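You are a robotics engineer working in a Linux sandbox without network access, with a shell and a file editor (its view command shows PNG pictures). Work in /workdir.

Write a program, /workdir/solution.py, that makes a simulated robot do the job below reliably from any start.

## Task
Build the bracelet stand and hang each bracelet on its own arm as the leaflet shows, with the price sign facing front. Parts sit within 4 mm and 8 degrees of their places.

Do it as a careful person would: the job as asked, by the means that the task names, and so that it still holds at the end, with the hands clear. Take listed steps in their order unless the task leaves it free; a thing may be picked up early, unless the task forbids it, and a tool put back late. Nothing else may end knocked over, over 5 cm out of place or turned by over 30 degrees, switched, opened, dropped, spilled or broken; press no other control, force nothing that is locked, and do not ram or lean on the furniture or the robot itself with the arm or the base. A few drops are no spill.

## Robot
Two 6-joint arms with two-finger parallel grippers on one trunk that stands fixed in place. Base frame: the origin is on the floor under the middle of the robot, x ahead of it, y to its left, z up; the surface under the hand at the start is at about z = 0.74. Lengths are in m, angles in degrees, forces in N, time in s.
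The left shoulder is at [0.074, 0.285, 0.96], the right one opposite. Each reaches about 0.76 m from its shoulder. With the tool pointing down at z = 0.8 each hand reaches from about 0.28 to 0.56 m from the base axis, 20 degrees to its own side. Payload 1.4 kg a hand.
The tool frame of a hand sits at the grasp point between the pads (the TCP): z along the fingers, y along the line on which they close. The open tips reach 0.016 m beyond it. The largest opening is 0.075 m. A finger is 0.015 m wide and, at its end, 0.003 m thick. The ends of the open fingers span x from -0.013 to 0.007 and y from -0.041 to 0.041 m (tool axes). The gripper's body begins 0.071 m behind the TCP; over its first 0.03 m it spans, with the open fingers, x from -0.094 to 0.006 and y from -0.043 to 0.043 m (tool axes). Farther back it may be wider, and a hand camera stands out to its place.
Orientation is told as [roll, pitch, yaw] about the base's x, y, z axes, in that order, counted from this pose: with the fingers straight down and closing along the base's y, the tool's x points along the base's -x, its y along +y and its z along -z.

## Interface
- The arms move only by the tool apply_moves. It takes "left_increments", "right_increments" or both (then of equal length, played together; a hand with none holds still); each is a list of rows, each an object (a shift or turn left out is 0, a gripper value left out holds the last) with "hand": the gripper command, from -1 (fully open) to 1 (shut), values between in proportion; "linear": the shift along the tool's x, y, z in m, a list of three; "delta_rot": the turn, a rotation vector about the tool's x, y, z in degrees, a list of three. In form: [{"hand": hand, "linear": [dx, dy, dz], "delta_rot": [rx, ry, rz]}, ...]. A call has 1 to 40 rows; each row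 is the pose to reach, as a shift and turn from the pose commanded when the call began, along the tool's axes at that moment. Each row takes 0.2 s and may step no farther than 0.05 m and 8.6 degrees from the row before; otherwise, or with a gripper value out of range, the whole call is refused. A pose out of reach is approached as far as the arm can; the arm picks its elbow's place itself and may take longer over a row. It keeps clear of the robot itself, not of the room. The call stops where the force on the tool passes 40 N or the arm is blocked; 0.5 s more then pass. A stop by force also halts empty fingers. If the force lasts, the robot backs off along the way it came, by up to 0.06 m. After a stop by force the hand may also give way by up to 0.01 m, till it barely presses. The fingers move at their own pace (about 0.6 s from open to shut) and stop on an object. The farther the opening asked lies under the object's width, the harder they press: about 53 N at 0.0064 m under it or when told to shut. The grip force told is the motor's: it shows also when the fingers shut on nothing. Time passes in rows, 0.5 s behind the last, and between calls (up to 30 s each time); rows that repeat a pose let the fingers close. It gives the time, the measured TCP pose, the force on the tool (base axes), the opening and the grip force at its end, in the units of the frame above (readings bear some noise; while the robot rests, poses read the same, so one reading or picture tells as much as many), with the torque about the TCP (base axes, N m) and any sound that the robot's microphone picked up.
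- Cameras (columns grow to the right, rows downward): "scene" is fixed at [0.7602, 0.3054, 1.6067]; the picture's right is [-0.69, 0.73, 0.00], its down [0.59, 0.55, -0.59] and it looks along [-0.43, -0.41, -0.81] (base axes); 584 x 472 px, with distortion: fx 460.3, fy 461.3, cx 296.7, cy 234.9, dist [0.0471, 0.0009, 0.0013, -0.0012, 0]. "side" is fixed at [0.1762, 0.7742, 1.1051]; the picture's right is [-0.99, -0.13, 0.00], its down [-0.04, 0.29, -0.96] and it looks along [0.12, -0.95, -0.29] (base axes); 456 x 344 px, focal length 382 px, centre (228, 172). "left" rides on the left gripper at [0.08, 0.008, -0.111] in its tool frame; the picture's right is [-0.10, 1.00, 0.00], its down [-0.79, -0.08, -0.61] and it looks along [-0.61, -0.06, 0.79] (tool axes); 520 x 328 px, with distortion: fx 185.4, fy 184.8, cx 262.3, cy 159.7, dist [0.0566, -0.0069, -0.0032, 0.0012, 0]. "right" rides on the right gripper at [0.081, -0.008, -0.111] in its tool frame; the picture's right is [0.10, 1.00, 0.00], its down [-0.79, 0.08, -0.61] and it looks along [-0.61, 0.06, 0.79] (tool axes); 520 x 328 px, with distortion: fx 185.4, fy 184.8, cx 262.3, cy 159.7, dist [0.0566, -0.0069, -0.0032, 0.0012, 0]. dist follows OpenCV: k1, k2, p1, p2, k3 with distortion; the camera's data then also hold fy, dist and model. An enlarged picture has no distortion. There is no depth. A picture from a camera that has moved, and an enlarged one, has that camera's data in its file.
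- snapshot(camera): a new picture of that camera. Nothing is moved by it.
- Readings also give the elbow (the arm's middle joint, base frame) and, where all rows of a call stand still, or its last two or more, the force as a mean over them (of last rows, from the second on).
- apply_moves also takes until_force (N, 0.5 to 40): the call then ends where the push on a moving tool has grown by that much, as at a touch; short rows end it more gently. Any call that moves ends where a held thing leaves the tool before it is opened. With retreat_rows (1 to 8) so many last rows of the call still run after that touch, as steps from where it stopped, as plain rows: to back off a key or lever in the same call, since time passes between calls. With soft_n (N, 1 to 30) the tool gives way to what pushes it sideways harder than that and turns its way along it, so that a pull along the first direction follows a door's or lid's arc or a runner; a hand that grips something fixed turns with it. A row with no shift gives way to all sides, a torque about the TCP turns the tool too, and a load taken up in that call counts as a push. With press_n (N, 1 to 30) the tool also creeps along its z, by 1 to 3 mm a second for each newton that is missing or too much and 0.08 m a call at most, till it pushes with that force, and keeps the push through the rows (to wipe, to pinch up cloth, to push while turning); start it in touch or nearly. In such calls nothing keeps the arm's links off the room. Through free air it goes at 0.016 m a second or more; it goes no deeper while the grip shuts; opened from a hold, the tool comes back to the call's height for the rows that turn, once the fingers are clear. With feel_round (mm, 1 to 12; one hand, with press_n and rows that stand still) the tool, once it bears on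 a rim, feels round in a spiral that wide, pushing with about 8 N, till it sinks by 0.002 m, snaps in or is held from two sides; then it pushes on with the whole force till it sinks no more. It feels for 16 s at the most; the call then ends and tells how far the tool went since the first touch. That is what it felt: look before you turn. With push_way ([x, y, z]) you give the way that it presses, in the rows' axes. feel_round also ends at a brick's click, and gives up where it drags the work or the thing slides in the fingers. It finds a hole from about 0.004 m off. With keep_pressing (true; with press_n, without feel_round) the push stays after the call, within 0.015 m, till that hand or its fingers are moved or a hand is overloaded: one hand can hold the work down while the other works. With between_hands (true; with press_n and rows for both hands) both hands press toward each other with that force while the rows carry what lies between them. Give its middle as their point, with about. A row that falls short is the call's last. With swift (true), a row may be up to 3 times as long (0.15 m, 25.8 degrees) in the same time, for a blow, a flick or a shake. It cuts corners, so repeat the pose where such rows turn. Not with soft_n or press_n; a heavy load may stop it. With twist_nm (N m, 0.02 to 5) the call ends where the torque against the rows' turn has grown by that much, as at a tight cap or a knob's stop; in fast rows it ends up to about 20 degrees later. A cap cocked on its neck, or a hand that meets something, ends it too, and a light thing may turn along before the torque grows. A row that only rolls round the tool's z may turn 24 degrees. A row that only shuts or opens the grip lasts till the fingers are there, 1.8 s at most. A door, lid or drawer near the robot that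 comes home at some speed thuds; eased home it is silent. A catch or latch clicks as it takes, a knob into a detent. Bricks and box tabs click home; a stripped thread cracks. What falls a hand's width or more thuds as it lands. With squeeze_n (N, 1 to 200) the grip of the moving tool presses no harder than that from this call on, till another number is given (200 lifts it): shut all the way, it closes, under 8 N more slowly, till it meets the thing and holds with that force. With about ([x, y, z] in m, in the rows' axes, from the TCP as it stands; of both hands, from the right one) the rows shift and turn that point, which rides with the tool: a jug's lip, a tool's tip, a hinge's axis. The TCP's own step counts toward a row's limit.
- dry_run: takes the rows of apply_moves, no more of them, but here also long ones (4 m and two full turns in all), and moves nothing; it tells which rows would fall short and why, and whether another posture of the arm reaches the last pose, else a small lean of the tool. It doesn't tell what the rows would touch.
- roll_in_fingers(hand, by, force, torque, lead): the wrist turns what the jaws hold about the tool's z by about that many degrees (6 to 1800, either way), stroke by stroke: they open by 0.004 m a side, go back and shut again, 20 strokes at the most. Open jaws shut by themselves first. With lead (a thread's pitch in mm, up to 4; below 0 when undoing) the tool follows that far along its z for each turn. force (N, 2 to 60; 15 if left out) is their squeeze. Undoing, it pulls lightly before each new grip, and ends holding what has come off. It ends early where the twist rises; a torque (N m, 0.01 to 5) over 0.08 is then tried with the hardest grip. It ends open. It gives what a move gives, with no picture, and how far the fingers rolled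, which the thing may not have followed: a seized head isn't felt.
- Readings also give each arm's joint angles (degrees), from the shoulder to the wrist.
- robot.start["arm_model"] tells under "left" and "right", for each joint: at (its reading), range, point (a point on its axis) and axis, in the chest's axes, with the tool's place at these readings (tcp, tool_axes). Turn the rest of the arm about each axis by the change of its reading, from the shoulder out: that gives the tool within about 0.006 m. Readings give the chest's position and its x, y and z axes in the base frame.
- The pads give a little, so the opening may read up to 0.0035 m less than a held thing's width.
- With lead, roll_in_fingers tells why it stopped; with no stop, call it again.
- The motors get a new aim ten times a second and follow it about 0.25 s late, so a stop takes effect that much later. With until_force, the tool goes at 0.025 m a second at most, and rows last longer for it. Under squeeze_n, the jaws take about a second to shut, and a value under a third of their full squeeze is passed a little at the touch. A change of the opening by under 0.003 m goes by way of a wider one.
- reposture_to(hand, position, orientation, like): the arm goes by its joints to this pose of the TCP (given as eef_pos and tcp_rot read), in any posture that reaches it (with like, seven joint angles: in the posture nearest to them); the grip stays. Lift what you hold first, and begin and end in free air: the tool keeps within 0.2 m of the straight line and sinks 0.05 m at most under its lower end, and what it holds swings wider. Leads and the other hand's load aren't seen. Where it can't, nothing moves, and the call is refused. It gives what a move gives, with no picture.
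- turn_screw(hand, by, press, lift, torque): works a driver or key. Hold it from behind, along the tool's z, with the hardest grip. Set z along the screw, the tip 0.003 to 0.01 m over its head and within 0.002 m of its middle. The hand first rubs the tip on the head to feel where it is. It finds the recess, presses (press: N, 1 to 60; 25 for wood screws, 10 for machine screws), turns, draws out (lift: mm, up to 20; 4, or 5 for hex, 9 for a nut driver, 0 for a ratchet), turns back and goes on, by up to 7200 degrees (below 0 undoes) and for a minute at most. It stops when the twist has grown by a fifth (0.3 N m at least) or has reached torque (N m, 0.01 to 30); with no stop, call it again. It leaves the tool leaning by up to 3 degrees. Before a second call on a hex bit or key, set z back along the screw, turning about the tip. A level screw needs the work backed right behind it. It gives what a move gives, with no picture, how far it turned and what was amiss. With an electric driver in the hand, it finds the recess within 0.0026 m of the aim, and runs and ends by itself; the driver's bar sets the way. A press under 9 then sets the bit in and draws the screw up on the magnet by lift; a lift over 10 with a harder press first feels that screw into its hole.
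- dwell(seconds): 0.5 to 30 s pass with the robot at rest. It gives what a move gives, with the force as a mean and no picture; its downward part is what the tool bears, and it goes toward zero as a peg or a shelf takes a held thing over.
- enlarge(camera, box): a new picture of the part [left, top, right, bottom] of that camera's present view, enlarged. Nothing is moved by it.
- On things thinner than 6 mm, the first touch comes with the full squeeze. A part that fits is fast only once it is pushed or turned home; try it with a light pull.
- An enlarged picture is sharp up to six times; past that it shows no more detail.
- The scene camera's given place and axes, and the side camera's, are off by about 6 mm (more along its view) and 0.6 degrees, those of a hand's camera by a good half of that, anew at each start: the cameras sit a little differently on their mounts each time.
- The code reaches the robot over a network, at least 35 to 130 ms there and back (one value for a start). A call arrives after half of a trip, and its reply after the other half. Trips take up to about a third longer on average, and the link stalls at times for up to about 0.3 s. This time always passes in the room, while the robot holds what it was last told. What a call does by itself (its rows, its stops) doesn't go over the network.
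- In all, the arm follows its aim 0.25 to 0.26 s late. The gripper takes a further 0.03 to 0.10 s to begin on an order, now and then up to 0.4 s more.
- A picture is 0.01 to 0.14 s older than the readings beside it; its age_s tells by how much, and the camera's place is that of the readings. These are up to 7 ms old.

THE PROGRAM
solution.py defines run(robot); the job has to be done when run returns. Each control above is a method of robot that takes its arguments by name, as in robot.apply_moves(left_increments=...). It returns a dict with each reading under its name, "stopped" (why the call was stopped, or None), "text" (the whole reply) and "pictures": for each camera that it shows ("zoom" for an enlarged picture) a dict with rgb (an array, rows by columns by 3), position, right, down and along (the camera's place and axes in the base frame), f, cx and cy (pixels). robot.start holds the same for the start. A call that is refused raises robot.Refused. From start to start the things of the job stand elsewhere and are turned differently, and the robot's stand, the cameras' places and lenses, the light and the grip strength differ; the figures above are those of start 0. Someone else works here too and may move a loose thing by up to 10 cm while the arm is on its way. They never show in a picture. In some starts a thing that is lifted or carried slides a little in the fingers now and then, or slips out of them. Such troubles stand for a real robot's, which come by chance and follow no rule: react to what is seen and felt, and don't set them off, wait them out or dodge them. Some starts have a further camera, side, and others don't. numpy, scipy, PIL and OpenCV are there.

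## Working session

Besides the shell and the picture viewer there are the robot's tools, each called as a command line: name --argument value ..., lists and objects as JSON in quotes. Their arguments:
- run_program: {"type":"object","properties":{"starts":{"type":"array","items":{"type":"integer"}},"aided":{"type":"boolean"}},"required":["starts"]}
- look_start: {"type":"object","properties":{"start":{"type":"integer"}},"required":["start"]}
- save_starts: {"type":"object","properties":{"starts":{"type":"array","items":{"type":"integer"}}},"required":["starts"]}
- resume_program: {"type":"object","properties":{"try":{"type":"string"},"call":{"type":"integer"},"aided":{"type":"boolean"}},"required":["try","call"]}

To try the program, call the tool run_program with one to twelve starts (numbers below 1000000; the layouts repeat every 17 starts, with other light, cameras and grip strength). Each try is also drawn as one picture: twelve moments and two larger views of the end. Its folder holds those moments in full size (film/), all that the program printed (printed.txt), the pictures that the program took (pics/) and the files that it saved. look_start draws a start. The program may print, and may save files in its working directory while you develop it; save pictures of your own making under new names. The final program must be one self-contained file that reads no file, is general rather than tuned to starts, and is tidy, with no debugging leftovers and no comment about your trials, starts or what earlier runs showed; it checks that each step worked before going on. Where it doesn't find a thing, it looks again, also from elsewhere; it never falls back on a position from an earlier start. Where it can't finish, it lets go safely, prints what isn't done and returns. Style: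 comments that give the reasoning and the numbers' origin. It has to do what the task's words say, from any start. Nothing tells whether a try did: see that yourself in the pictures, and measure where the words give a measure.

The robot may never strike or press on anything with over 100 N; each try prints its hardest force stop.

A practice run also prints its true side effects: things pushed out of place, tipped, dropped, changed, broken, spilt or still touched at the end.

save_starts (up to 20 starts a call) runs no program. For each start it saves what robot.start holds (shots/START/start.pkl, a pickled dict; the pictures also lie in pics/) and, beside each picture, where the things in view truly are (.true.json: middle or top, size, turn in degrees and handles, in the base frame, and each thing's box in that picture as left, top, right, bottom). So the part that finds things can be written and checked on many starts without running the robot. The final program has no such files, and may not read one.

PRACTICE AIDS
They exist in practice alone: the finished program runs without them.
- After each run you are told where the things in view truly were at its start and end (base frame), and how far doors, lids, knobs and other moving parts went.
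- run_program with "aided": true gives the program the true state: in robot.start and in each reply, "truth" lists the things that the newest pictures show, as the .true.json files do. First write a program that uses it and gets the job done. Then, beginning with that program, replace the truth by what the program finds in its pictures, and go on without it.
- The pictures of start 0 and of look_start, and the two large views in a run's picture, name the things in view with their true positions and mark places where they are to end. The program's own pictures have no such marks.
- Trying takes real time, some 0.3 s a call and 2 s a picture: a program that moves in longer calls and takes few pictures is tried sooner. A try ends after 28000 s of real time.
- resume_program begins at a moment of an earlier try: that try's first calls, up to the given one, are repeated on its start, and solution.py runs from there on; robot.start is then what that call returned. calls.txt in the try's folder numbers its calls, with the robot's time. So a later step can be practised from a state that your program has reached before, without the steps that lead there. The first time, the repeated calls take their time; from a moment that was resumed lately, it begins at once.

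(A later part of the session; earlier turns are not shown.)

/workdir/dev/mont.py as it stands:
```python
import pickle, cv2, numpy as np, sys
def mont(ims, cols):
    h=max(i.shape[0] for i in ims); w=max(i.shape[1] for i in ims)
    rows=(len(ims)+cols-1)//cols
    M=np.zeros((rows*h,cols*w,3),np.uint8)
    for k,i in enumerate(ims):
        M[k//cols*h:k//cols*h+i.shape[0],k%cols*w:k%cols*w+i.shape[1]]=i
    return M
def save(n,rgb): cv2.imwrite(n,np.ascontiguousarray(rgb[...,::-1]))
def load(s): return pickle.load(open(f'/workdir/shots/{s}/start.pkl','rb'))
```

View /workdir/runs/027_start18/film.png

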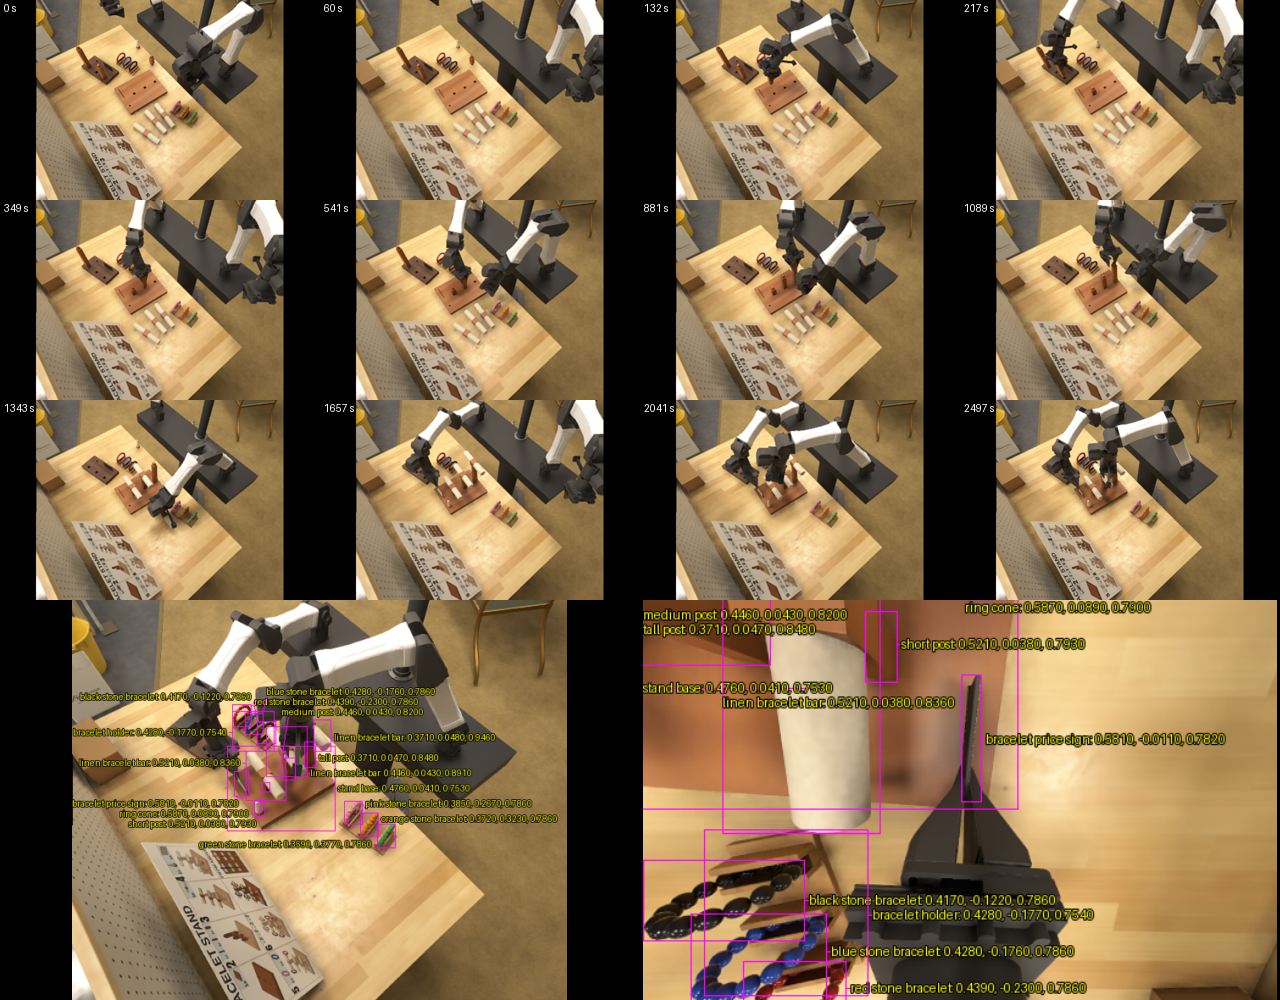

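```bash
cd /workdir; grep -n "plug\|pick\|take_over\|DONE\|RECOVER\|hardship" runs/027_start18/log.txt | head -60; cat dev/dm.py dev/ins.py
```

```text
22:pick c37 t91 cpu11 left cost 0.0 at [32.6  0.  53.7] short post
30:plug c47 t125 cpu12 left cost 0.0 at [30.3  0.5 52.3] short post
70:DONE short post 40 [ 0.1  0.   0.1 -0.1  0.2  0.1]
72:pick c77 t184 cpu13 right cost 0.0 at [47.8  0.  72.3] medium post
82:plug c90 t217 cpu13 right cost 0.0 at [45.7  0.6 71.8] medium post
286:DONE medium post 175 [ 0.1  0.3 -0.3 -0.1  0.2 -0.1]
288:pick c252 t547 cpu17 right cost 0.8 at [90.8  0.  96.6] tall post
299:RECOVER 266 the rack was lifted with the tall post
303:pick c293 t662 cpu20 right cost 0.2 at [ 72.3   0.  124. ] tall post
313:plug c305 t688 cpu20 right cost 0.0 at [ 72.9  -0.3 123.2] tall post
488:RECOVER 451 the tall post does not enter its joint
491:plug c466 t1040 cpu27 right cost 0.0 at [ 73.1   0.  125.5] tall post
515:DONE tall post 21 [-0.   0.2  0.6  0.2  0.  -0.2]
516:   hardship 5.157545671954533
517:   hardship [array([-0., -0.,  0.]), array([ 0., -0.,  0.]), array([0., 0., 0.])] [np.float64(4.486780310880835), np.float64(4.845388701327256), np.float64(5.201960775396564)]
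519:pick c487 t1089 cpu170 left cost 1.6 at [0.5 0.  8.4] bar
527:plug c499 t1154 cpu170 left cost 0.9 at [-3.6  0.2  5.1] bar
560:DONE bar 40 [-0.1 -0.  -0.3 -0.1 -0.3 -0.2]
562:pick c527 t1213 cpu172 left cost 1.6 at [-0.1  0.   8.8] bar
570:plug c538 t1241 cpu172 left cost 0.8 at [-0.3 -0.1  9. ] bar
611:DONE bar 46 [-0.1  0.1 -0.2 -0.2 -0.3 -0.1]
613:pick c573 t1318 cpu174 left cost 2.6 at [ 39.1  -0.  -17.7] bar
621:plug c584 t1346 cpu174 left cost 0.0 at [ 39.7  -0.  -18.9] bar
642:DONE bar 31 [-0.   0.1 -0.1  0.1 -0.2  0.5]
644:pick c604 t1388 cpu176 left cost 2.9 at [36.   0.  53.6] cone
652:plug c616 t1422 cpu176 left cost 0.7 at [38.1  0.9 53.7] cone
720:DONE cone 71 [-0.1  0.2 -0.2  0.   0.  -0. ]
722:pick c675 t1547 cpu178 right cost 3.2 at [12.5 -0.  53. ] sign
730:plug c686 t1573 cpu179 right cost 2.2 at [11.5  0.2 51. ] sign
1050:RECOVER 959 the sign does not enter its joint
1054:plug c960 t2073 cpu187 right cost 2.1 at [10.   0.3 47.1] sign
import sys,cv2,glob
from mont import mont,save
d=glob.glob(f'/workdir/runs/{sys.argv[1]}*')[0]; cols=int(sys.argv[2]); ims=[]
for a in sys.argv[3:]:
    r=list(map(int,a.split('-')))
    for i in range(r[0],r[-1]+1):
        im=cv2.imread(f'{d}/dbg/{i:03d}.jpg')
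        if im is not None:
            k=min(1560/cols/im.shape[1],1560/cols*.63/im.shape[0]); ims.append(cv2.resize(im[...,::-1],None,fx=k,fy=k,interpolation=cv2.INTER_AREA))
save('/workdir/v/a.png',mont(ims,cols))
import sys,re,glob
for r in sys.argv[1:]:
  for d in sorted(glob.glob(f'/workdir/runs/{r}*')):
    print(d.split('/')[-1]); n=0; out=''
    for l in open(d+'/log.txt'):
        l=l.strip()
        if l.startswith('nudge'): n+=1; continue
        if n: out+=f' n{n}'; n=0
        v=[float(x) for x in re.findall(r'-?\d+\.\d*',l)]
        if l.startswith('plug'): out=l.split('] ')[-1]+':'
        elif l.startswith('lowered'): out+=' L(%.1f,%.1f,%.0f)'%tuple(v)
        elif l.startswith('pushed'): out+=' P%s(%.1f)'%(l.split()[1],v[-1])
        elif l.startswith('offset'): out+=' o' if v[2]>4 else ' o(%.1f)'%v[2]
        elif l.startswith('go_and'): out+=' G'
        elif l.startswith(('DONE','RECOVER')) and out.endswith((')','o')) and ':' in out: print(' ',out[:700]); out=''
```

```bash
cd /workdir; sed -n 72,286p runs/027_start18/log.txt | grep -v nudge | cut -c1-170 | head -130
```

```text
pick c77 t184 cpu13 right cost 0.0 at [47.8  0.  72.3] medium post
  p16 c80 right f191 medium post True 0.90/0.81/69 moved 3.8/0.5 +2/2
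  p17 c82 right f263 medium post True 0.99/0.94/137 moved 2.0/0.5 +2/2
  slide c83 miss [-2.5 -0.9 -2.6] 0.6 deg Fz -1 w 38.6 
  p18 c84 right f229 medium post True 0.99/0.95/116 moved 0.5/0.1 +2/2
  slide c85 miss [-1.5  0.7 -0.8] 0.4 deg Fz 0 w 38.6 
  slide c87 miss [ 0.7  0.2 -2.3] 0.1 deg Fz -0 w 23.1 kg 0.67
   along 0.77 0.81
  slide c89 miss [-0.8 -0.2 -1.2] 0.1 deg Fz -1 w 23.1 kg 0.69
  p19 c90 right f202 medium post True 0.98/0.95/64 moved 1.1/0.8 +2/2
plug c90 t217 cpu13 right cost 0.0 at [45.7  0.6 71.8] medium post
  p20 c92 right f201 medium post True 0.97/0.85/64 moved 0.2/0.1 +1/1
  p21 c93 right f191 base True 1.00/1.00/158 moved 0.5/0.3; medium post True 0.98/0.92/62 moved 0.1/0.0 +1/1
  p22 c95 right f711 medium post True 0.96/0.90/133 moved 2.0/0.6; base True 1.00/1.00/68 moved 1.7/0.2 +1/1
  p23 c96 scene f2572 medium post True 0.96/0.83/121 moved 1.9/0.4; base True 0.92/0.76/250 moved 0.3/0.1 +1/1
   doubt 0.31
   offset [ 4.3 -6.  32.9]
   lowered [ 0.1  0.  17.4]
  slide c106 miss [-0.5  1.8  5.3] 0.4 deg Fz 1 w 23.1 kg 0.65
   wiggled [ 1.8  0.6 17.6]
  p24 c108 right f692 medium post True 0.96/0.87/117 moved 0.7/0.2; base True 1.00/1.00/64 moved 1.7/0.1 +1/1
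  p25 c109 scene f2572 medium post True 0.97/0.93/115 moved 0.6/0.3; base True 0.93/0.78/255 moved 0.9/0.1 +1/1
   doubt 0.30
   offset [ 5.8 -6.3 37.1]
  p26 c114 right f720 medium post True 0.92/0.78/137 moved 0.3/0.1; base True 1.00/1.00/60 moved 1.3/0.1 +1/1
   doubt 0.34
   offset [ 2.  -4.2 29.6]
   lowered [-0.7 -0.2 17.3]
  slide c117 miss [2.9 2.  5.8] 0.8 deg Fz 0 w 23.1 kg 0.65
   wiggled [ 2.2 -2.8 18. ]
  p27 c119 right f711 medium post True 0.99/0.94/138 moved 0.7/0.2; base True 0.99/0.97/68 moved 1.6/0.2 +1/1
  p28 c120 scene f2572 medium post True 0.95/0.77/129 moved 1.5/0.2; base True 0.94/0.82/244 moved 0.6/0.1 +1/1
   doubt 0.29
   offset [ 5.8 -4.2 28.3]
  p29 c125 right f711 medium post True 0.98/0.93/131 moved 0.1/0.1; base True 0.98/0.97/64 moved 0.3/0.1 +1/1
   doubt 0.33
   offset [ 3.5 -5.1 32.7]
   lowered [-0.4 -0.2 16.4]
  slide c127 miss [ 0.4 -0.7  5. ] 0.5 deg Fz 0 w 23.1 kg 0.64
   wiggled [-0.7 -0.4 16.4]
  p30 c129 right f726 medium post True 0.95/0.85/144 moved 1.0/0.4; base True 1.00/1.00/60 moved 0.4/0.1 +1/1
  p31 c130 scene f2572 medium post True 0.91/0.68/128 moved 1.6/0.3; base True 0.94/0.79/251 moved 0.4/0.1 +1/1
   doubt 0.29
   offset [ 2.8 -3.2 27.2]
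   lowered [ 0.1 -0.  18. ]
  slide c142 miss [3.2 1.5 4.5] 0.6 deg Fz 0 w 23.1 kg 0.64
   wiggled [ 1.7 -3.1 17.5]
  p32 c144 right f706 medium post True 1.00/1.00/135 moved 0.7/0.1; base True 0.98/0.96/60 moved 1.4/0.1 +1/1
  p33 c145 scene f2572 medium post True 0.96/0.84/108 moved 0.4/0.3; base True 0.92/0.72/246 moved 0.5/0.0 +1/1
   doubt 0.30
   offset [ 3.6 -7.6 29.4]
  p34 c153 right f710 medium post True 0.97/0.90/137 moved 0.3/0.0; base True 1.00/1.00/66 moved 1.2/0.2 +1/1
   doubt 0.33
   offset [ 3.7 -2.6 29.8]
   lowered [-0.6  0.2 16.6]
  slide c157 miss [3.4 1.7 6.3] 0.9 deg Fz 0 w 23.1 kg 0.64
   wiggled [ 1.9 -3.3 18. ]
  p35 c159 right f711 medium post True 0.96/0.90/139 moved 0.3/0.1; base True 0.98/0.96/60 moved 0.9/0.1 +1/1
  p36 c160 scene f2572 medium post True 0.97/0.74/120 moved 1.3/0.1; base True 0.94/0.82/245 moved 0.5/0.0 +1/1
   doubt 0.29
   offset [ 4.6 -6.4 27.9]
  p37 c166 right f721 medium post True 0.99/0.95/140 moved 0.3/0.0; base True 0.97/0.89/62 moved 0.4/0.0 +1/1
   doubt 0.30
   offset [ 2.1 -5.5 30. ]
   lowered [-0.9 -1.8 17.5]
  slide c168 miss [2.8 2.2 5.2] 0.7 deg Fz -0 w 23.1 kg 0.64
   wiggled [ 2.4 -2.6 17.7]
  p38 c170 right f706 medium post True 0.96/0.87/138 moved 0.4/0.1; base True 1.00/1.00/62 moved 1.2/0.0 +1/1
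  p39 c171 scene f2572 medium post True 0.96/0.72/118 moved 1.1/0.1; base True 0.94/0.78/245 moved 0.6/0.1 +1/1
   doubt 0.29
   offset [ 5.  -5.7 28.3]
  p40 c175 right f715 medium post True 0.96/0.87/138 moved 0.2/0.0; base True 1.00/1.00/60 moved 0.8/0.1 +1/1
   doubt 0.29
   offset [ 3.5 -3.9 29.8]
   lowered [ 0.4 -0.3 17.2]
  slide c177 miss [3.3 1.  6. ] 0.7 deg Fz 0 w 23.1 kg 0.64
   wiggled [ 1.2 -3.2 18.2]
  p41 c179 right f716 medium post True 0.96/0.89/139 moved 0.5/0.1; base True 1.00/1.00/64 moved 0.9/0.1 +1/1
  p42 c180 scene f2572 medium post True 0.97/0.87/120 moved 1.2/0.1; base True 0.95/0.81/247 moved 0.7/0.1 +1/1
   doubt 0.29
   offset [ 3.6 -5.6 27.7]
  p43 c183 right f720 medium post True 0.95/0.83/145 moved 0.2/0.1; base True 0.98/0.96/46 moved 0.3/0.1 +1/1
   doubt 0.33
   offset [ 1.8  0.6 26.8]
   lowered [-0.1  3.  17.6]
  slide c191 miss [0.9 2.7 5.2] 0.6 deg Fz 0 w 23.1 kg 0.64
   wiggled [ 2.8 -0.7 17.8]
  p44 c193 right f696 medium post True 0.97/0.90/128 moved 0.4/0.0; base True 0.98/0.89/60 moved 2.4/0.2 +1/1
  p45 c194 scene f2572 medium post True 0.95/0.83/107 moved 0.9/0.2; base True 0.94/0.77/250 moved 1.0/0.1 +1/1
   doubt 0.30
   offset [ 4.5 -6.4 31.4]
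   lowered [ 0.1 -0.1 16.9]
  slide c200 miss [0.5 2.3 6. ] 0.7 deg Fz 1 w 23.1 kg 0.64
   wiggled [ 2.4 -0.3 17.9]
  p46 c202 right f695 medium post True 0.96/0.88/134 moved 0.4/0.2; base True 1.00/1.00/67 moved 1.4/0.1 +1/1
  p47 c203 scene f2572 medium post True 0.97/0.70/115 moved 1.4/0.2; base True 0.97/0.93/249 moved 0.8/0.1 +1/1
   doubt 0.29
   offset [ 5.4 -3.4 29.7]
   lowered [ 1.5  0.  18. ]
  slide c209 miss [1.7 2.4 5.1] 0.8 deg Fz 0 w 23.1 kg 0.64
   wiggled [ 2.5 -1.5 18.1]
  p48 c211 right f696 medium post True 0.98/0.93/126 moved 0.7/0.2; base True 1.00/1.00/68 moved 1.0/0.2 +1/1
  p49 c212 scene f2572 medium post True 0.95/0.78/132 moved 1.6/0.1; base True 0.96/0.90/251 moved 0.6/0.1 +1/1
   doubt 0.29
   offset [ 6.9 -4.6 32.3]
  p50 c219 right f716 medium post True 0.97/0.93/135 moved 0.1/0.0; base True 0.98/0.96/63 moved 0.6/0.0 +1/1
   doubt 0.32
   offset [ 3.3 -4.5 29.9]
   lowered [ 0.6 -1.3 17.9]
  slide c224 miss [2.4 2.1 4.8] 0.7 deg Fz 1 w 23.1 kg 0.64
   wiggled [ 2.2 -2.2 17.7]
  p51 c226 right f706 medium post True 1.00/1.00/133 moved 0.7/0.1; base True 1.00/1.00/63 moved 0.5/0.1 +1/1
  p52 c227 scene f2572 medium post True 0.92/0.72/131 moved 1.3/0.2; base True 0.93/0.80/246 moved 0.3/0.0 +1/1
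   doubt 0.29
   offset [ 5.9 -5.9 30.3]
  p53 c235 right f720 medium post True 0.96/0.85/145 moved 0.3/0.0; base True 1.00/1.00/60 moved 1.3/0.1 +1/1
   doubt 0.33
   offset [ 3.5 -3.1 27.1]
   lowered [ 0.8  0.6 17.1]
  slide c243 miss [-0.2  0.6  0.3] 0.2 deg Fz -0 w 23.1 kg 0.64
   wiggled [ 0.5  0.2 12.4]
  slide c244 miss [-0.   0.7  2.8] 0.3 deg Fz 2 w 23.1 kg 0.64
   pushed 0 [0.9 0.2 0.8]
  p54 c245 right f750 medium post True 0.98/0.91/134 moved 0.3/0.4; base None 0.00/0.00/0 moved 0.1/0.0 +1/1
  p55 c246 scene f2575 medium post True 0.93/0.76/82 moved 1.4/0.4; base True 0.96/0.88/219 moved 0.2/0.0 +1/1
go_and_see c246 t533 cpu17 left medium post base
  p56 c248 left f191  +3/3
  p57 c249 left f838 medium post True 1.00/0.98/221 moved 0.4/0.6; base True 1.00/1.00/101 moved 0.4/0.1 +1/1
   doubt 0.34
   offset [-0.   0.4  0.7]
```

```bash
cd /workdir; python dev/ins.py 027 | cut -c1-260 | grep -v "bar:.\{0,60\}$" | head -80
```

```text
027_start17
  tall post: G o n1 n1 o n1 n1 L(-0.2,0.1,15) P0(0.1) o(0.7)
  medium post: G o n1 n1 n1 L(-1.4,-0.2,17) o n1 n1 n1 n1 n1 n1 o n1 n1 L(-0.4,-0.7,13) P0(0.0) o(0.5)
  short post: G G o n1 n1 n1 n1 n1 n1 G G o n1 n1 n1 n1 L(-2.0,0.9,18) G G o n1 n1 n1 n1 n1 L(-1.7,0.6,18) G G o n1 n1 n1 n1 n1 o L(-1.2,0.4,17) o n1 n1 n1 n1 n1 n1 n1 n1 n1 o n1 n1 n1 n1 n1 n1 n1 n1 L(0.3,0.3,14) P0(0.3) o(0.1)
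  cone: G o n1 n1 n1 n1 n1 n1 n1 n1 o n1 n1 n1 n1 L(-1.2,-0.8,11) o n1 n1 L(-1.1,0.0,11) o n1 n1 n1 n1 n1 n1 o n1 n1 n1 n1 L(-2.3,0.7,12) o n1 n1 n1 n1 n1 n1 n1 n1 n1 o L(-1.5,-0.1,12) o n1 n1 n1 L(-1.4,0.2,11)
  cone: G G o n1 n1 n1 n1 n1 n1 n1 n1 n1 n1 n1 n1 o n1 n1 n1 n1 n1 L(-2.0,-0.8,11)
  cone: G o n1 n1 n1 n1 n1 n1 L(-1.4,0.2,11) o n1 n1 n1 n1 n1 L(-1.7,0.4,11) o n1 n1 n1 L(-1.7,0.2,12) o n1 n1 n1 n1 n1 o n1 n1 L(-1.3,1.1,11) o n1 n1 n1 n1 n1 n1 n1 o n1 L(-1.0,-0.3,11) o n1 n1 n1 L(-2.5,0.4,11) o n1 o L(-0.2,1.2,11) o n1 n1 n1 n1 L(-2.6,0.5,
027_start18
  short post: o n6 o L(0.1,-0.3,18) o n3 o L(-0.6,0.4,16) P0(-0.2) o(1.0)
  medium post: o n8 L(0.1,0.0,17) o n4 o n1 L(-0.7,-0.2,17) o n4 o L(-0.4,-0.2,16) o n10 L(0.1,-0.0,18) o n7 o n2 L(-0.6,0.2,17) o n5 o L(-0.9,-1.8,18) o n3 o L(0.4,-0.3,17) o n2 o n6 L(-0.1,3.0,18) o n4 L(0.1,-0.1,17) o n4 L(1.5,0.0,18) o n6 o n3 L(0.6,-1.3,1
  tall post: G o n7 o n3 L(1.7,-1.3,22) o n6 L(1.0,-1.4,21) o n3 L(1.1,-1.5,21) o n8 o n1 L(0.2,-0.6,19) o n7 L(0.3,-0.8,20) o n8 L(-0.1,-2.6,22) o n1 L(1.8,-2.8,22) o n10 L(0.9,-1.6,22) o n4 o L(0.9,-0.5,21) o n3 L(0.8,-2.7,22) o n5 L(3.2,-1.9,23) o n2 L(2.0,
  tall post: o n1 L(-0.4,-0.2,15) P0(1.1) P4(0.6) G o(0.6)
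  cone: G G o n3 G o n11 L(1.8,4.9,12) o n1 L(-0.4,-2.9,15) o n10 L(-0.2,1.2,9) P0(-0.1) o(0.6)
  sign: o n12 o n10 L(2.7,1.2,9) o n4 o n12 L(3.0,-0.3,10) o n9 o n6 L(1.2,-2.6,12) o n12 o n10 L(1.2,-2.6,11) o n8 o n3 L(2.1,-5.1,21) o n5 o n7 L(-0.4,-1.8,10) o n12 o n4 L(-1.2,2.8,9) o n5 o n6 L(0.5,0.2,10) o n12 o n6 L(2.1,-2.9,13) G o n6 o n4 L(0.7,1.5,8
027_start19
  tall post: o n7 o n9 L(-0.0,-0.7,16) P0(0.5) o(1.0)
  medium post: o n7 o L(-0.0,-0.3,17) P0(0.1) G o(0.3)
  short post: G o n3 o n2 L(0.1,-0.3,15) P0(0.1) o(0.1)
  cone: G o n1 o L(0.9,-0.7,9) P0(-0.1) o(-0.0)
  sign: G G o n2 L(0.8,-0.5,8) P0(-0.6) o(-0.5)
027_start22
  tall post: G o n8 o n3 L(0.0,-0.0,17) P0(-0.3) o(0.9)
  medium post: o n1 o n11 L(-0.2,0.1,17) P0(-0.0) G o(0.4)
  short post: o n6 o L(0.0,0.1,17) P0(0.1) G o(0.0)
  bar: G o n12 L(-0.5,-0.4,17) o n7 o n1 L(-0.4,-0.3,18) P0(0.8) o(0.6)
  cone: o n7 o n2 L(-0.9,0.1,11) P0(-0.1) o(-0.0)
  sign: G o n2 o n2 L(0.4,-0.8,6) P0(0.1) o(-0.1)
027_start23
  tall post: o n5 L(0.5,-0.5,16) P0(0.2) o(0.5)
  medium post: o n2 o n4 L(0.4,-0.1,17) P0(0.1) G o(0.4)
  short post: o n7 o n7 L(0.2,-0.1,17) P0(0.2) o(-0.0)
  bar: G o n2 L(0.1,0.2,19) o n2 o L(-0.9,-0.9,12) P0(-0.1) G o(0.3)
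  cone: G o n1 o n10 L(0.2,-0.1,8) P0(0.2) o(0.1)
  sign: o n1 n1 n1 n1 n1 n1 n1 n1 o n1 L(-0.6,0.4,10) o n1 n1 n1 n1 n1 n1 L(-0.4,-0.2,10) o n1 n1 n1 n1 L(-0.1,0.0,10)
  sign: o n1 n1 n1 n1 n1 n1 n1 n1 o L(0.2,-0.1,9) P0(0.2) o(0.1)
027_start24
  tall post: G G o n7 L(0.2,-0.2,18) o n2 o L(0.1,-0.2,17) P0(-0.1) o(-0.6)
  medium post: o n9 o n4 L(0.4,-0.1,17) P0(0.4) o(0.8)
  short post: o n5 L(1.4,-3.7,18) P0(0.1) o(0.0)
027_start25
  tall post: o n5 o n2 L(-0.3,-0.0,18) P0(0.9) o(1.5)
  medium post: o n3 o n5 L(0.3,-0.3,16) P0(0.5) o(-0.2)
  short post: o n6 o n3 L(-1.2,0.4,16) P0(-0.4) o(0.5)
  cone: o n3 o n3 L(0.2,-0.5,10) P0(-0.3) o(-0.2)
  sign: o n4 o n3 L(0.5,-0.4,8) P0(-0.6) o(-0.8)
027_start26
  tall post: o n6 o n5 L(0.4,-0.1,17) P0(0.8) o(-0.1)
  medium post: o n11 o L(0.3,-0.5,14) P0(0.0) o(0.7)
  short post: o n2 o L(0.1,-0.3,16) P0(-0.1) o(0.6)
  cone: o n2 o n6 L(0.7,-0.5,11) P0(-1.1) o(-0.4)
  sign: G o n1 o n1 L(-0.4,-0.1,10) o n2 L(0.8,-0.7,6) P0(0.0) o(-0.3)
027_start27
  tall post: o n10 o L(-0.4,-0.6,17) P0(0.5) o(0.8)
  medium post: o n4 o n2 L(0.1,-0.5,16) P0(-0.2) G o(0.3)
  short post: G o n7 o L(-0.2,0.1,15) P0(-0.3) o(0.3)
  cone: o n3 o n1 L(0.4,-0.1,8) P0(0.2) o(0.1)
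027_start28
  short post: o n3 L(0.3,0.2,17) P0(0.6) o(0.8)
  medium post: o n6 o L(0.5,0.2,18) P0(1.5) P4(1.9) P8(1.5) o(0.8)
  tall post: G o n7 o n7 L(0.5,0.1,18) o n4 o n3 L(0.7,0.3,18) P0(0.1) o(0.2)
  cone: o n3 o n5 L(-0.2,-0.6,12) P0(0.9) o(-0.5)
  sign: G G o n5 G o n4 L(0.3,-0.2,9) o n2 o n1 L(-0.9,0.7,7) P0(0.2) o(0.7)
```

```bash
cd /workdir; sed -n 730,830p runs/027_start18/log.txt | cut -c1-150; cat dev/exp7.py | head -40
```

```text
plug c686 t1573 cpu179 right cost 2.2 at [11.5  0.2 51. ] sign
  >> 687 dry_run ['every row is in reach']
  >> 689 dry_run ['every row is in reach']
  p182 c691 right f284 sign True 0.99/0.97/91 moved 0.8/0.5 +4/4
  p183 c692 right f191 base True 1.00/1.00/113 moved 0.0/0.0; sign True 1.00/1.00/61 moved 0.3/0.1 +3/3
  p184 c694 right f470 sign True 0.99/0.94/149 moved 0.9/0.5; base True 0.99/0.82/153 moved 1.0/0.2 +3/3
  p185 c695 scene f2568 sign True 0.95/0.80/128 moved 1.5/0.6; base True 0.86/0.76/220 moved 0.6/0.1 +3/3
   doubt 0.49
   offset [-0.9 -0.9 17. ]
    nudge [  10.   95. -295.  151.    0.    0.] [   2.  134. -390.  255.    0.    2.]
    nudge [  10.   -0.   95. -105.    0.    0.] [  7.  43. -86. -30.  -7.   2.]
    nudge [  0. -76. 173. -75.   0.   0.] [  -8. -107.  -58.   10.   -3.  -12.]
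    nudge [  0.   0. 239. -75.   0.   0.] [ -3. -16. 190. -96.   7.   8.]
    nudge [ 0.  0. 65.  0.  0.  0.] [  1.  75. 150.   1.  -2.   2.]
    nudge [  0.  -0. -85.   0.   0.   0.] [ -2.  -8. -71.   9.   3.   2.]
    nudge [  0.  -0. -15.   0.   0.   0.] [  -5.   16. -124.  110.   -1.   -5.]
    nudge [  0.  -0.  93. -99.   0.   0.] [ -3.  -1.  87. -79.  -2.   4.]
    nudge [  0.  -0. -40.   0.   0.   0.] [   3.  -30. -177.   19.   -1.   -1.]
    nudge [  0.   0. 124.   0.   0.   0.] [  3. -18.  80.  20.   4.  -6.]
    nudge [  0.   0. 103.  -0.   0.   0.] [  3.  26. 301. -66. -15.   3.]
    nudge [  18.   -0. -215.    0.    0.    0.] [  19.  -17. -129.  -81.    3.   -3.]
  p186 c708 right f485 sign True 1.00/1.00/156 moved 0.1/0.1; base True 0.98/0.63/146 moved 0.7/0.2 +1/3
  p187 c709 scene f2568 sign True 0.95/0.83/129 moved 0.9/0.1; base True 0.98/0.96/212 moved 0.4/0.0 +3/3
   doubt 0.39
   offset [ 2.7 -2.9 20.3]
    nudge [   0.    0. -124.   96.   58.    0.] [  9. -32. -96. 106.  94.   8.]
    nudge [  8.  57. -27.   0.   0.   0.] [ -4.  -7. -30. -38.   3.  -8.]
    nudge [ 8.  0. 45.  0.  0.  0.] [ 2. 27. 68. -5.  2.  1.]
    nudge [  8.   0. -15.   0.   0.   0.] [ 1.  7. 51. -9. -6. -5.]
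    nudge [   0.    0. -108.    0.    0.    0.] [  -0.  -33. -228.   51.    7.   10.]
    nudge [  0.   0. 129.   0.   0.   0.] [11. 10.  9. 20. -3. -2.]
    nudge [-0.  0. 90.  0.  0.  0.] [  0. -39.  63. -14.  -4.  -3.]
    nudge [-0. 98. 26.  0.  0.  0.] [  5. 150. 100.   9.  -2.  -1.]
    nudge [ -0.  -0. -73.   0.   0.   0.] [  -2.  -82. -216.   68.    4.    4.]
    nudge [ -0.   0. 156.  -0.   0.   0.] [  5. -13. 151. -23.  -6.   6.]
   lowered [2.7 1.2 8.7]
  slide c721 miss [-0.8  1.2  4.6] 0.5 deg Fz 2 w 2.0 kg 0.10
   wiggled [1.1 0.8 8.3]
  p188 c723 right f480 sign True 0.99/0.97/153 moved 0.6/0.4; base True 0.99/0.78/154 moved 2.6/0.3 +3/3
  p189 c724 scene f2568 sign True 1.00/1.00/127 moved 0.9/0.3; base True 0.96/0.94/216 moved 0.6/0.0 +3/3
   doubt 0.43
   offset [-1.2 -0.2 15.4]
    nudge [ 13. -64.   0. -58.   0.   0.] [  39. -182.   29. -106.    4.    8.]
    nudge [-17. 117. -26.  47.   0.   0.] [-21. 134. -17.  -1.  -7.  -1.]
    nudge [-14.  -0. -17.   0.   0.   0.] [-17.  89.   4.  -0.  -0.  -9.]
    nudge [   0. -100.  -17.    0.    0.    0.] [ -0. -55. -29.  11.  -6.   6.]
  p190 c729 right f483 sign True 0.99/0.74/155 moved 0.2/0.1; base True 0.89/0.82/192 moved 0.6/0.1 +3/3
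  p191 c730 scene f2568 sign True 0.97/0.66/127 moved 0.4/0.1; base True 0.96/0.94/193 moved 0.2/0.0 +3/3
   doubt 0.35
   offset [ 1.6 -5.2 18.6]
    nudge [  0. -81.  84.   0.   0.   0.] [  -4.   17. -108.  102.   -4.   -7.]
    nudge [  0. -71. 140. -72.   0.   0.] [ -10.  -65.  259. -104.    1.   -1.]
    nudge [ 12.  -0. -79.   0.   0.   0.] [  30.   -6. -125.    1.    2.    5.]
    nudge [ 0. -0. 46.  0.  0.  0.] [ -3. -51.  37. -45.  -2.  -2.]
    nudge [  0.   0. -23.  56.   0.   0.] [ 8. 33. 73. 28. -2. 10.]
    nudge [  0.  -0. -32.   0.   0.   0.] [ -4. -28. -19. -52.   2.   1.]
    nudge [  0.   0. -78.  80.   0.   0.] [ -1. -12.   6.  37.   0.  -1.]
    nudge [  0.   0. -78.   0.   0.   0.] [ -13.   13. -150.   81.   -4.  -12.]
    nudge [ 0.  0. 40.  0.  0.  0.] [  -0.   16. -167.  102.    6.    6.]
    nudge [   0.    0.  225. -119.    0.    0.] [   2.  -73.  178. -116.    4.    5.]
    nudge [  0. 100.  35.   0.   0.   0.] [  10.  110. -232.  101.   -4.   -2.]
    nudge [   0.   -0.  278. -104.    0.    0.] [  0.   9. 182. -92.  -2.  -5.]
   lowered [ 3.  -0.3  9.9]
  slide c744 miss [1.1 3.  5.2] 0.9 deg Fz -0 w 2.0 kg 0.10
   wiggled [ 3.1 -0.9 10.2]
  p192 c746 right f494 sign True 0.99/0.74/159 moved 0.6/0.6; base True 0.96/0.91/185 moved 2.1/0.2 +3/3
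  p193 c747 scene f2568 sign True 0.98/0.69/127 moved 1.1/0.3; base True 0.97/0.96/194 moved 0.9/0.1 +3/3
   doubt 0.49
   offset [ 1.8 -4.1 19.8]
    nudge [  -0. -141.  239. -137.    0.    0.] [  -4. -165.  239. -122.    6.    3.]
    nudge [  0.   0. -27.   0.   0.   0.] [  1. -19.  20.  -1.   0.   1.]
    nudge [  0.   0. -39.   0.   0.   0.] [ -7.  14. -91.  19.  -3.  -5.]
    nudge [10.  0. 33.  0.  0.  0.] [ 18. -35.  37.  -2.  -0.  -2.]
    nudge [17. 79. -0.  0.  0.  0.] [  11.   62. -143.   61.   -4.   -1.]
    nudge [  0.   0. 178. -92.   0.   0.] [  4.  15. 176. -65.   2.   7.]
    nudge [  0.   0. -42.   0.   0.   0.] [ -3. -15. -64.   4.   4.  -5.]
    nudge [ 0.  0. 22.  0.  0.  0.] [   2.    5. -111.   52.   -2.   12.]
    nudge [  0.  -0. 178. -83.   0.   0.] [ -1.  32. 134. -56.  -6. -11.]
  p194 c757 right f492 sign True 0.97/0.74/158 moved 0.3/0.3; base True 0.98/0.63/146 moved 1.5/0.3 +2/3
  p195 c758 scene f2568 sign True 0.99/0.72/130 moved 0.7/0.1; base True 0.98/0.97/190 moved 0.3/0.0 +3/3
   doubt 0.38
   offset [ 2.4 -3.5 21.9]
    nudge [-24.  -0.  90. -58. -47.   0.] [ -56.   17.  152. -112.  -41.   -4.]
    nudge [ 18. -57. -60.  54.   0.   0.] [  44. -163. -125.   89.    3.    9.]
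    nudge [ -9. 124.  14.   0.   0.   0.] [-26. 179.  57.  19.  -0.  -2.]
    nudge [ -0. -79.   0.  -0.   0.   0.] [ -1. -56. 140. -34.   4.  -0.]
    nudge [  -0.   -0. -169.    0.    0.    0.] [   1.  -77. -362.   56.    1.    5.]
    nudge [ -0.   0. 229. -66.   0.   0.] [ 12.  53. 213. -70.  -1.  -3.]
   lowered [ 1.2 -2.6 12.4]
  slide c766 miss [1.5 0.8 1.8] 0.2 deg Fz -1 w 2.0 kg 0.10
   wiggled [ 0.8 -1.4  9.1]
  p196 c768 right f487 sign True 0.97/0.88/159 moved 0.4/0.5; base True 0.99/0.99/184 moved 2.7/0.3 +3/3
  p197 c769 scene f2568 sign True 1.00/1.00/129 moved 0.9/0.4; base True 0.98/0.97/190 moved 0.5/0.1 +3/3
   doubt 0.44
   offset [ 1.1 -3.7 21.6]
    nudge [ -23. -201.  437. -315.  -65.    0.] [ -29. -257.  587. -389.  -55.    7.]
    nudge [   0.   53. -140.   64.    0.    0.] [   2.   30. -212.  104.   -7.   -6.]
    nudge [ 0.  0. 72. -0.  0.  0.] [ -1.  25.  83. -12.   0.   1.]
    nudge [  0.   0. -65.   0.   0.   0.] [   0.   42. -110.   58.    4.    4.]
    nudge [  0.  -0.  99. -76.   0.   0.] [  -2.   -9.  257. -189.  -31.   -3.]
    nudge [  -0.   -0. -161.  103.    0.    0.] [   0.  -16. -196.  115.   -0.   -2.]
def run(robot):
    DEV['robot']=robot; sys.stdout=Tee()
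    job=Job(robot); job.prepare(); W=job.world; rec=[]
    for h in job.hands:
        s=h.side; h.travel(tool(.33,.15*s,1.02,-20*s,10)); h.grip(.03)
        for k,(x,y,z,yaw,tilt) in enumerate([(.26,.1,.98,0,0),(.3,.1,.97,0,-20),(.33,.3,.93,0,-15),(.3,.2,.93,-60,10)]):
            try:
                h.travel(tool(x,y*s,z,yaw*s,tilt)); v=picture(W,h.name); pickle.dump((v.pose,v.f,v.centre,v.rgb),open(f'v{s}_{k}.pkl','wb')); W.remove(v)
            except Trouble as e: print(e)
        h.travel(tool(.33,.15*s,1.02,-20*s,10))
        obs=[(SHAPES['trunk'],EYE)]; n=0
        while n<220:
            mode=n%2
            B=tool(uniform(.12,.36),s*uniform(-.12,.5),uniform(.77,1.05 if mode else .92),uniform(-120,120),uniform(0,95))@rz(uniform(-120,120))
            qb=inverse(s,B)
            if headroom(qb)<3: continue
            P=arm_balls(s,qb,.03); rb=clearance(P[None],RADII,obs)[0]
            own=(cdist(P[6:],P[:4])-RADII[6:,None]-RADII[:4])[3:].min()
            if (P[:,2]-RADII).min()<.745: continue
            if not (mode==0 and -.03<rb<.01 or mode==1 and rb>.02 and own<.03): continue
            A=at(.06,0,.06*(1-mode))@B; qa=inverse(s,A)
            if headroom(qa)<3: continue
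            Q=np.linspace(h.q,qa,14)[1:]
            if clearance(arm_balls(s,Q,.03),RADII,obs).min()<.025: continue
            poses=np.vstack([forward(s,Q),[A@from_twist(to_twist(inv(A)@B)*t) for t in np.linspace(0,1,21)[1:]]])
            tw=[to_twist(inv(h.command)@p) for p in poses]
            try: r=robot.dry_run(**{h.name+'_increments':[{"linear":t[:3].tolist(),"delta_rot":np.degrees(t[3:]).tolist()} for t in tw]})
            except robot.Refused as e: print(e); n+=1; continue
            rec.append((s,poses,r['text'])); n+=1
        pickle.dump(rec,open('rec.pkl','wb')); h.park()
    say(rec[0][2],rec[1][2],rec[2][2])
```

```bash
cd /workdir; cat dev/exp4.py | head -30; echo ------; cat dev/exp5.py | head -50; echo -----; cat dev/exp6.py | head -70; ls runs/027_start18/*.pkl runs/027_start17/*.pkl; head -5 runs/027_start18/calls.txt; sed -n 76,79p runs/027_start18/calls.txt
```

```text
def run(robot):
    DEV['robot']=robot
    job=Job(robot); W=job.world; job.prepare(); job.take_stock(); steps=job.steps()
    part,joint=steps[0]
    hold=plan(part,joint)[0]; hand=hold.hand; pick(hold,part); hold=plan(part,joint)[0]
    part.reframe(inv(hold.poses[-1]) @ joint.pose()); depth=joint.depth; parent=joint.parent
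    aim=lambda h,x=0,y=0: at(x,y)@joint.pose(h) @ inv(part.local)
    off=lambda: to_twist(inv(joint.mouth) @ part.pose @ joint.tip)*MM
    hand.travel(aim(depth + HOVER+.01), short=0.05); check_hold(hand); look_round(hand, joint.mouth[:3, 3], parent, part)
    hand.travel(aim(depth + HOVER+.012))
    for k in range(4):
        hand.slide(aim(depth+.036,*RANDOM.normal(0,.003,2))); hand.slide(aim(depth+.024,*RANDOM.normal(0,.002,2)),step=.002); hand.slide(aim(depth+.012),step=.002)
    watch(hand, parent, joint.mouth @ at(z=HOVER / 2), 0.02, 0.0004); print('OFF',off(),sig(W,part,parent))
    checkpoint(job,hand,part,joint)
    hand.slide(aim(depth+.001),step=.002); print('OFF',off())
    watch(hand, parent, joint.mouth @ at(z=.004), 0.02, 0.0001); print('SEEN',off())
    hand.slide(aim(depth-.004),step=.002); print('OFF',off())
    watch(hand, parent, joint.mouth @ at(z=.004), 0.02, 0.0001); print('SEEN',off())
    for f in (2,4,6,9):
        hand.press([aim(depth-.008)]*5,np.outer(np.linspace(f/2,f,5),-UP),joint.mouth[:3,3]); print(f,'OFF',off())
        look(W,'scene',[part,parent],cube(joint.mouth,.02)); print('SEEN',off())
        if off()[2]<-5: break
------
def run(robot):
    W=World(robot); Hand.slide=_slide
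    for h in W.arms:
        x,y,_=h.pose[:3,3]; h.drive(h.between(h.angles,h.reach(tool(x-.02,y,1.02,0,6)),.02)[1:]); h.park()
    for h in W.arms:
        for x,y,z,yaw,tilt in [(.33,.2,1.0,-10,5),(.45,.1,1.02,-20,35),(.56,.1,1.04,-25,60),(.62,.25,1.1,0,80),(.38,.0,1.0,-45,25)]:
            P=tool(x,y*h.side,z,yaw*h.side,tilt)
            try:
                h.travel(P)
                for k in range(12):
                    h.slide(at(*(RANDOM.normal(0,.004,3)+[0,0,.012*(k%3-1)]))@P,step=.002)
            except Trouble as e: print(e)
        h.park()
-----
def run(robot):
    DEV['robot']=robot; sys.stdout=Tee()
    job=Job(robot); job.prepare(); job.take_stock(); W=job.world; base=job.things['base']; h=job.hands[1]; rec=[]
    c=base.pose[:3,3]
    def shot(tag,j):
        v=picture(W,h.name,hull_of(base,0.0))
        snap=W.snapshot(); v.loosen(spread(0.003,0.5)); m=Match(v,[base],6); T=m.moved(0)
        H=m.H; W.restore(snap); W.remove(v)
        cam=inv(W.cameras[h.name].pose)@v.pose
        rec.append(dict(tag=tag,j=j,q=h.q.copy(),cmd=inverse(h.side,h.command),T=cam@T,H=H,s=m.score,J=adjoint(inv(base.pose))@jacobian(h.side,h.angles),wrench=h.wrench,angles=h.angles.copy(),rest=h.friction.lead(h.q,np.zeros(6))[0]))
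        pickle.dump(rec,open('rec.pkl','wb'))
    def go(j,way,by,share=1):
        e=np.eye(6)[j]; rest=h.friction.lead(h.q,0*e)[0]; l=h.friction.lead(h.q,way*e)[0]
        h.play(forward(h.side,np.array([h.q+rest+share*(l-rest)+e*way*by*k for k in (0,.5,1,1,1)])))
    def ease(): h.play(forward(h.side,np.array([h.q+h.friction.lead(h.q,np.zeros(6))[0]]*2)))
    for pose in (tool(c[0]-.03,c[1]-.03,.90,30,0),tool(c[0]-.09,c[1]-.07,.90,35,28)):
        h.travel(pose); look_round(h,c,base); look(W,h.name,[base],hull_of(base))
        for j in range(6):
            go(j,1,1.5); shot('+on',j); ease(); shot('+ease',j)
            go(j,-1,0,.6); shot('-part',j)
            for k in range(3):
                go(j,-1,.2); ease(); shot('-small',j)
            go(j,-1,1.); shot('-on',j); ease(); shot('-ease',j)
runs/027_start17/ck1028.pkl
runs/027_start17/ck1055.pkl
runs/027_start17/ck124.pkl
runs/027_start17/ck256.pkl
runs/027_start17/ck285.pkl
runs/027_start17/ck325.pkl
runs/027_start17/ck359.pkl
runs/027_start17/ck37.pkl
runs/027_start17/ck528.pkl
runs/027_start17/ck530.pkl
runs/027_start17/ck554.pkl
runs/027_start17/ck578.pkl
runs/027_start17/ck636.pkl
runs/027_start17/ck661.pkl
runs/027_start17/ck74.pkl
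runs/027_start17/ck924.pkl
runs/027_start17/ck942.pkl
runs/027_start17/ck944.pkl
runs/027_start17/ck979.pkl
runs/027_start17/ck992.pkl
runs/027_start18/ck252.pkl
runs/027_start18/ck266.pkl
runs/027_start18/ck293.pkl
runs/027_start18/ck37.pkl
runs/027_start18/ck451.pkl
runs/027_start18/ck466.pkl
runs/027_start18/ck487.pkl
runs/027_start18/ck527.pkl
runs/027_start18/ck573.pkl
runs/027_start18/ck604.pkl
runs/027_start18/ck675.pkl
runs/027_start18/ck77.pkl
runs/027_start18/ck959.pkl
runs/027_start18/ck960.pkl
1 2.6 s apply_moves
2 2.7 s enlarge
3 8.7 s apply_moves
4 11.5 s apply_moves
5 11.6 s enlarge
76 183.7 s apply_moves
77 183.8 s enlarge
78 192.3 s apply_moves
79 199.0 s apply_moves
```

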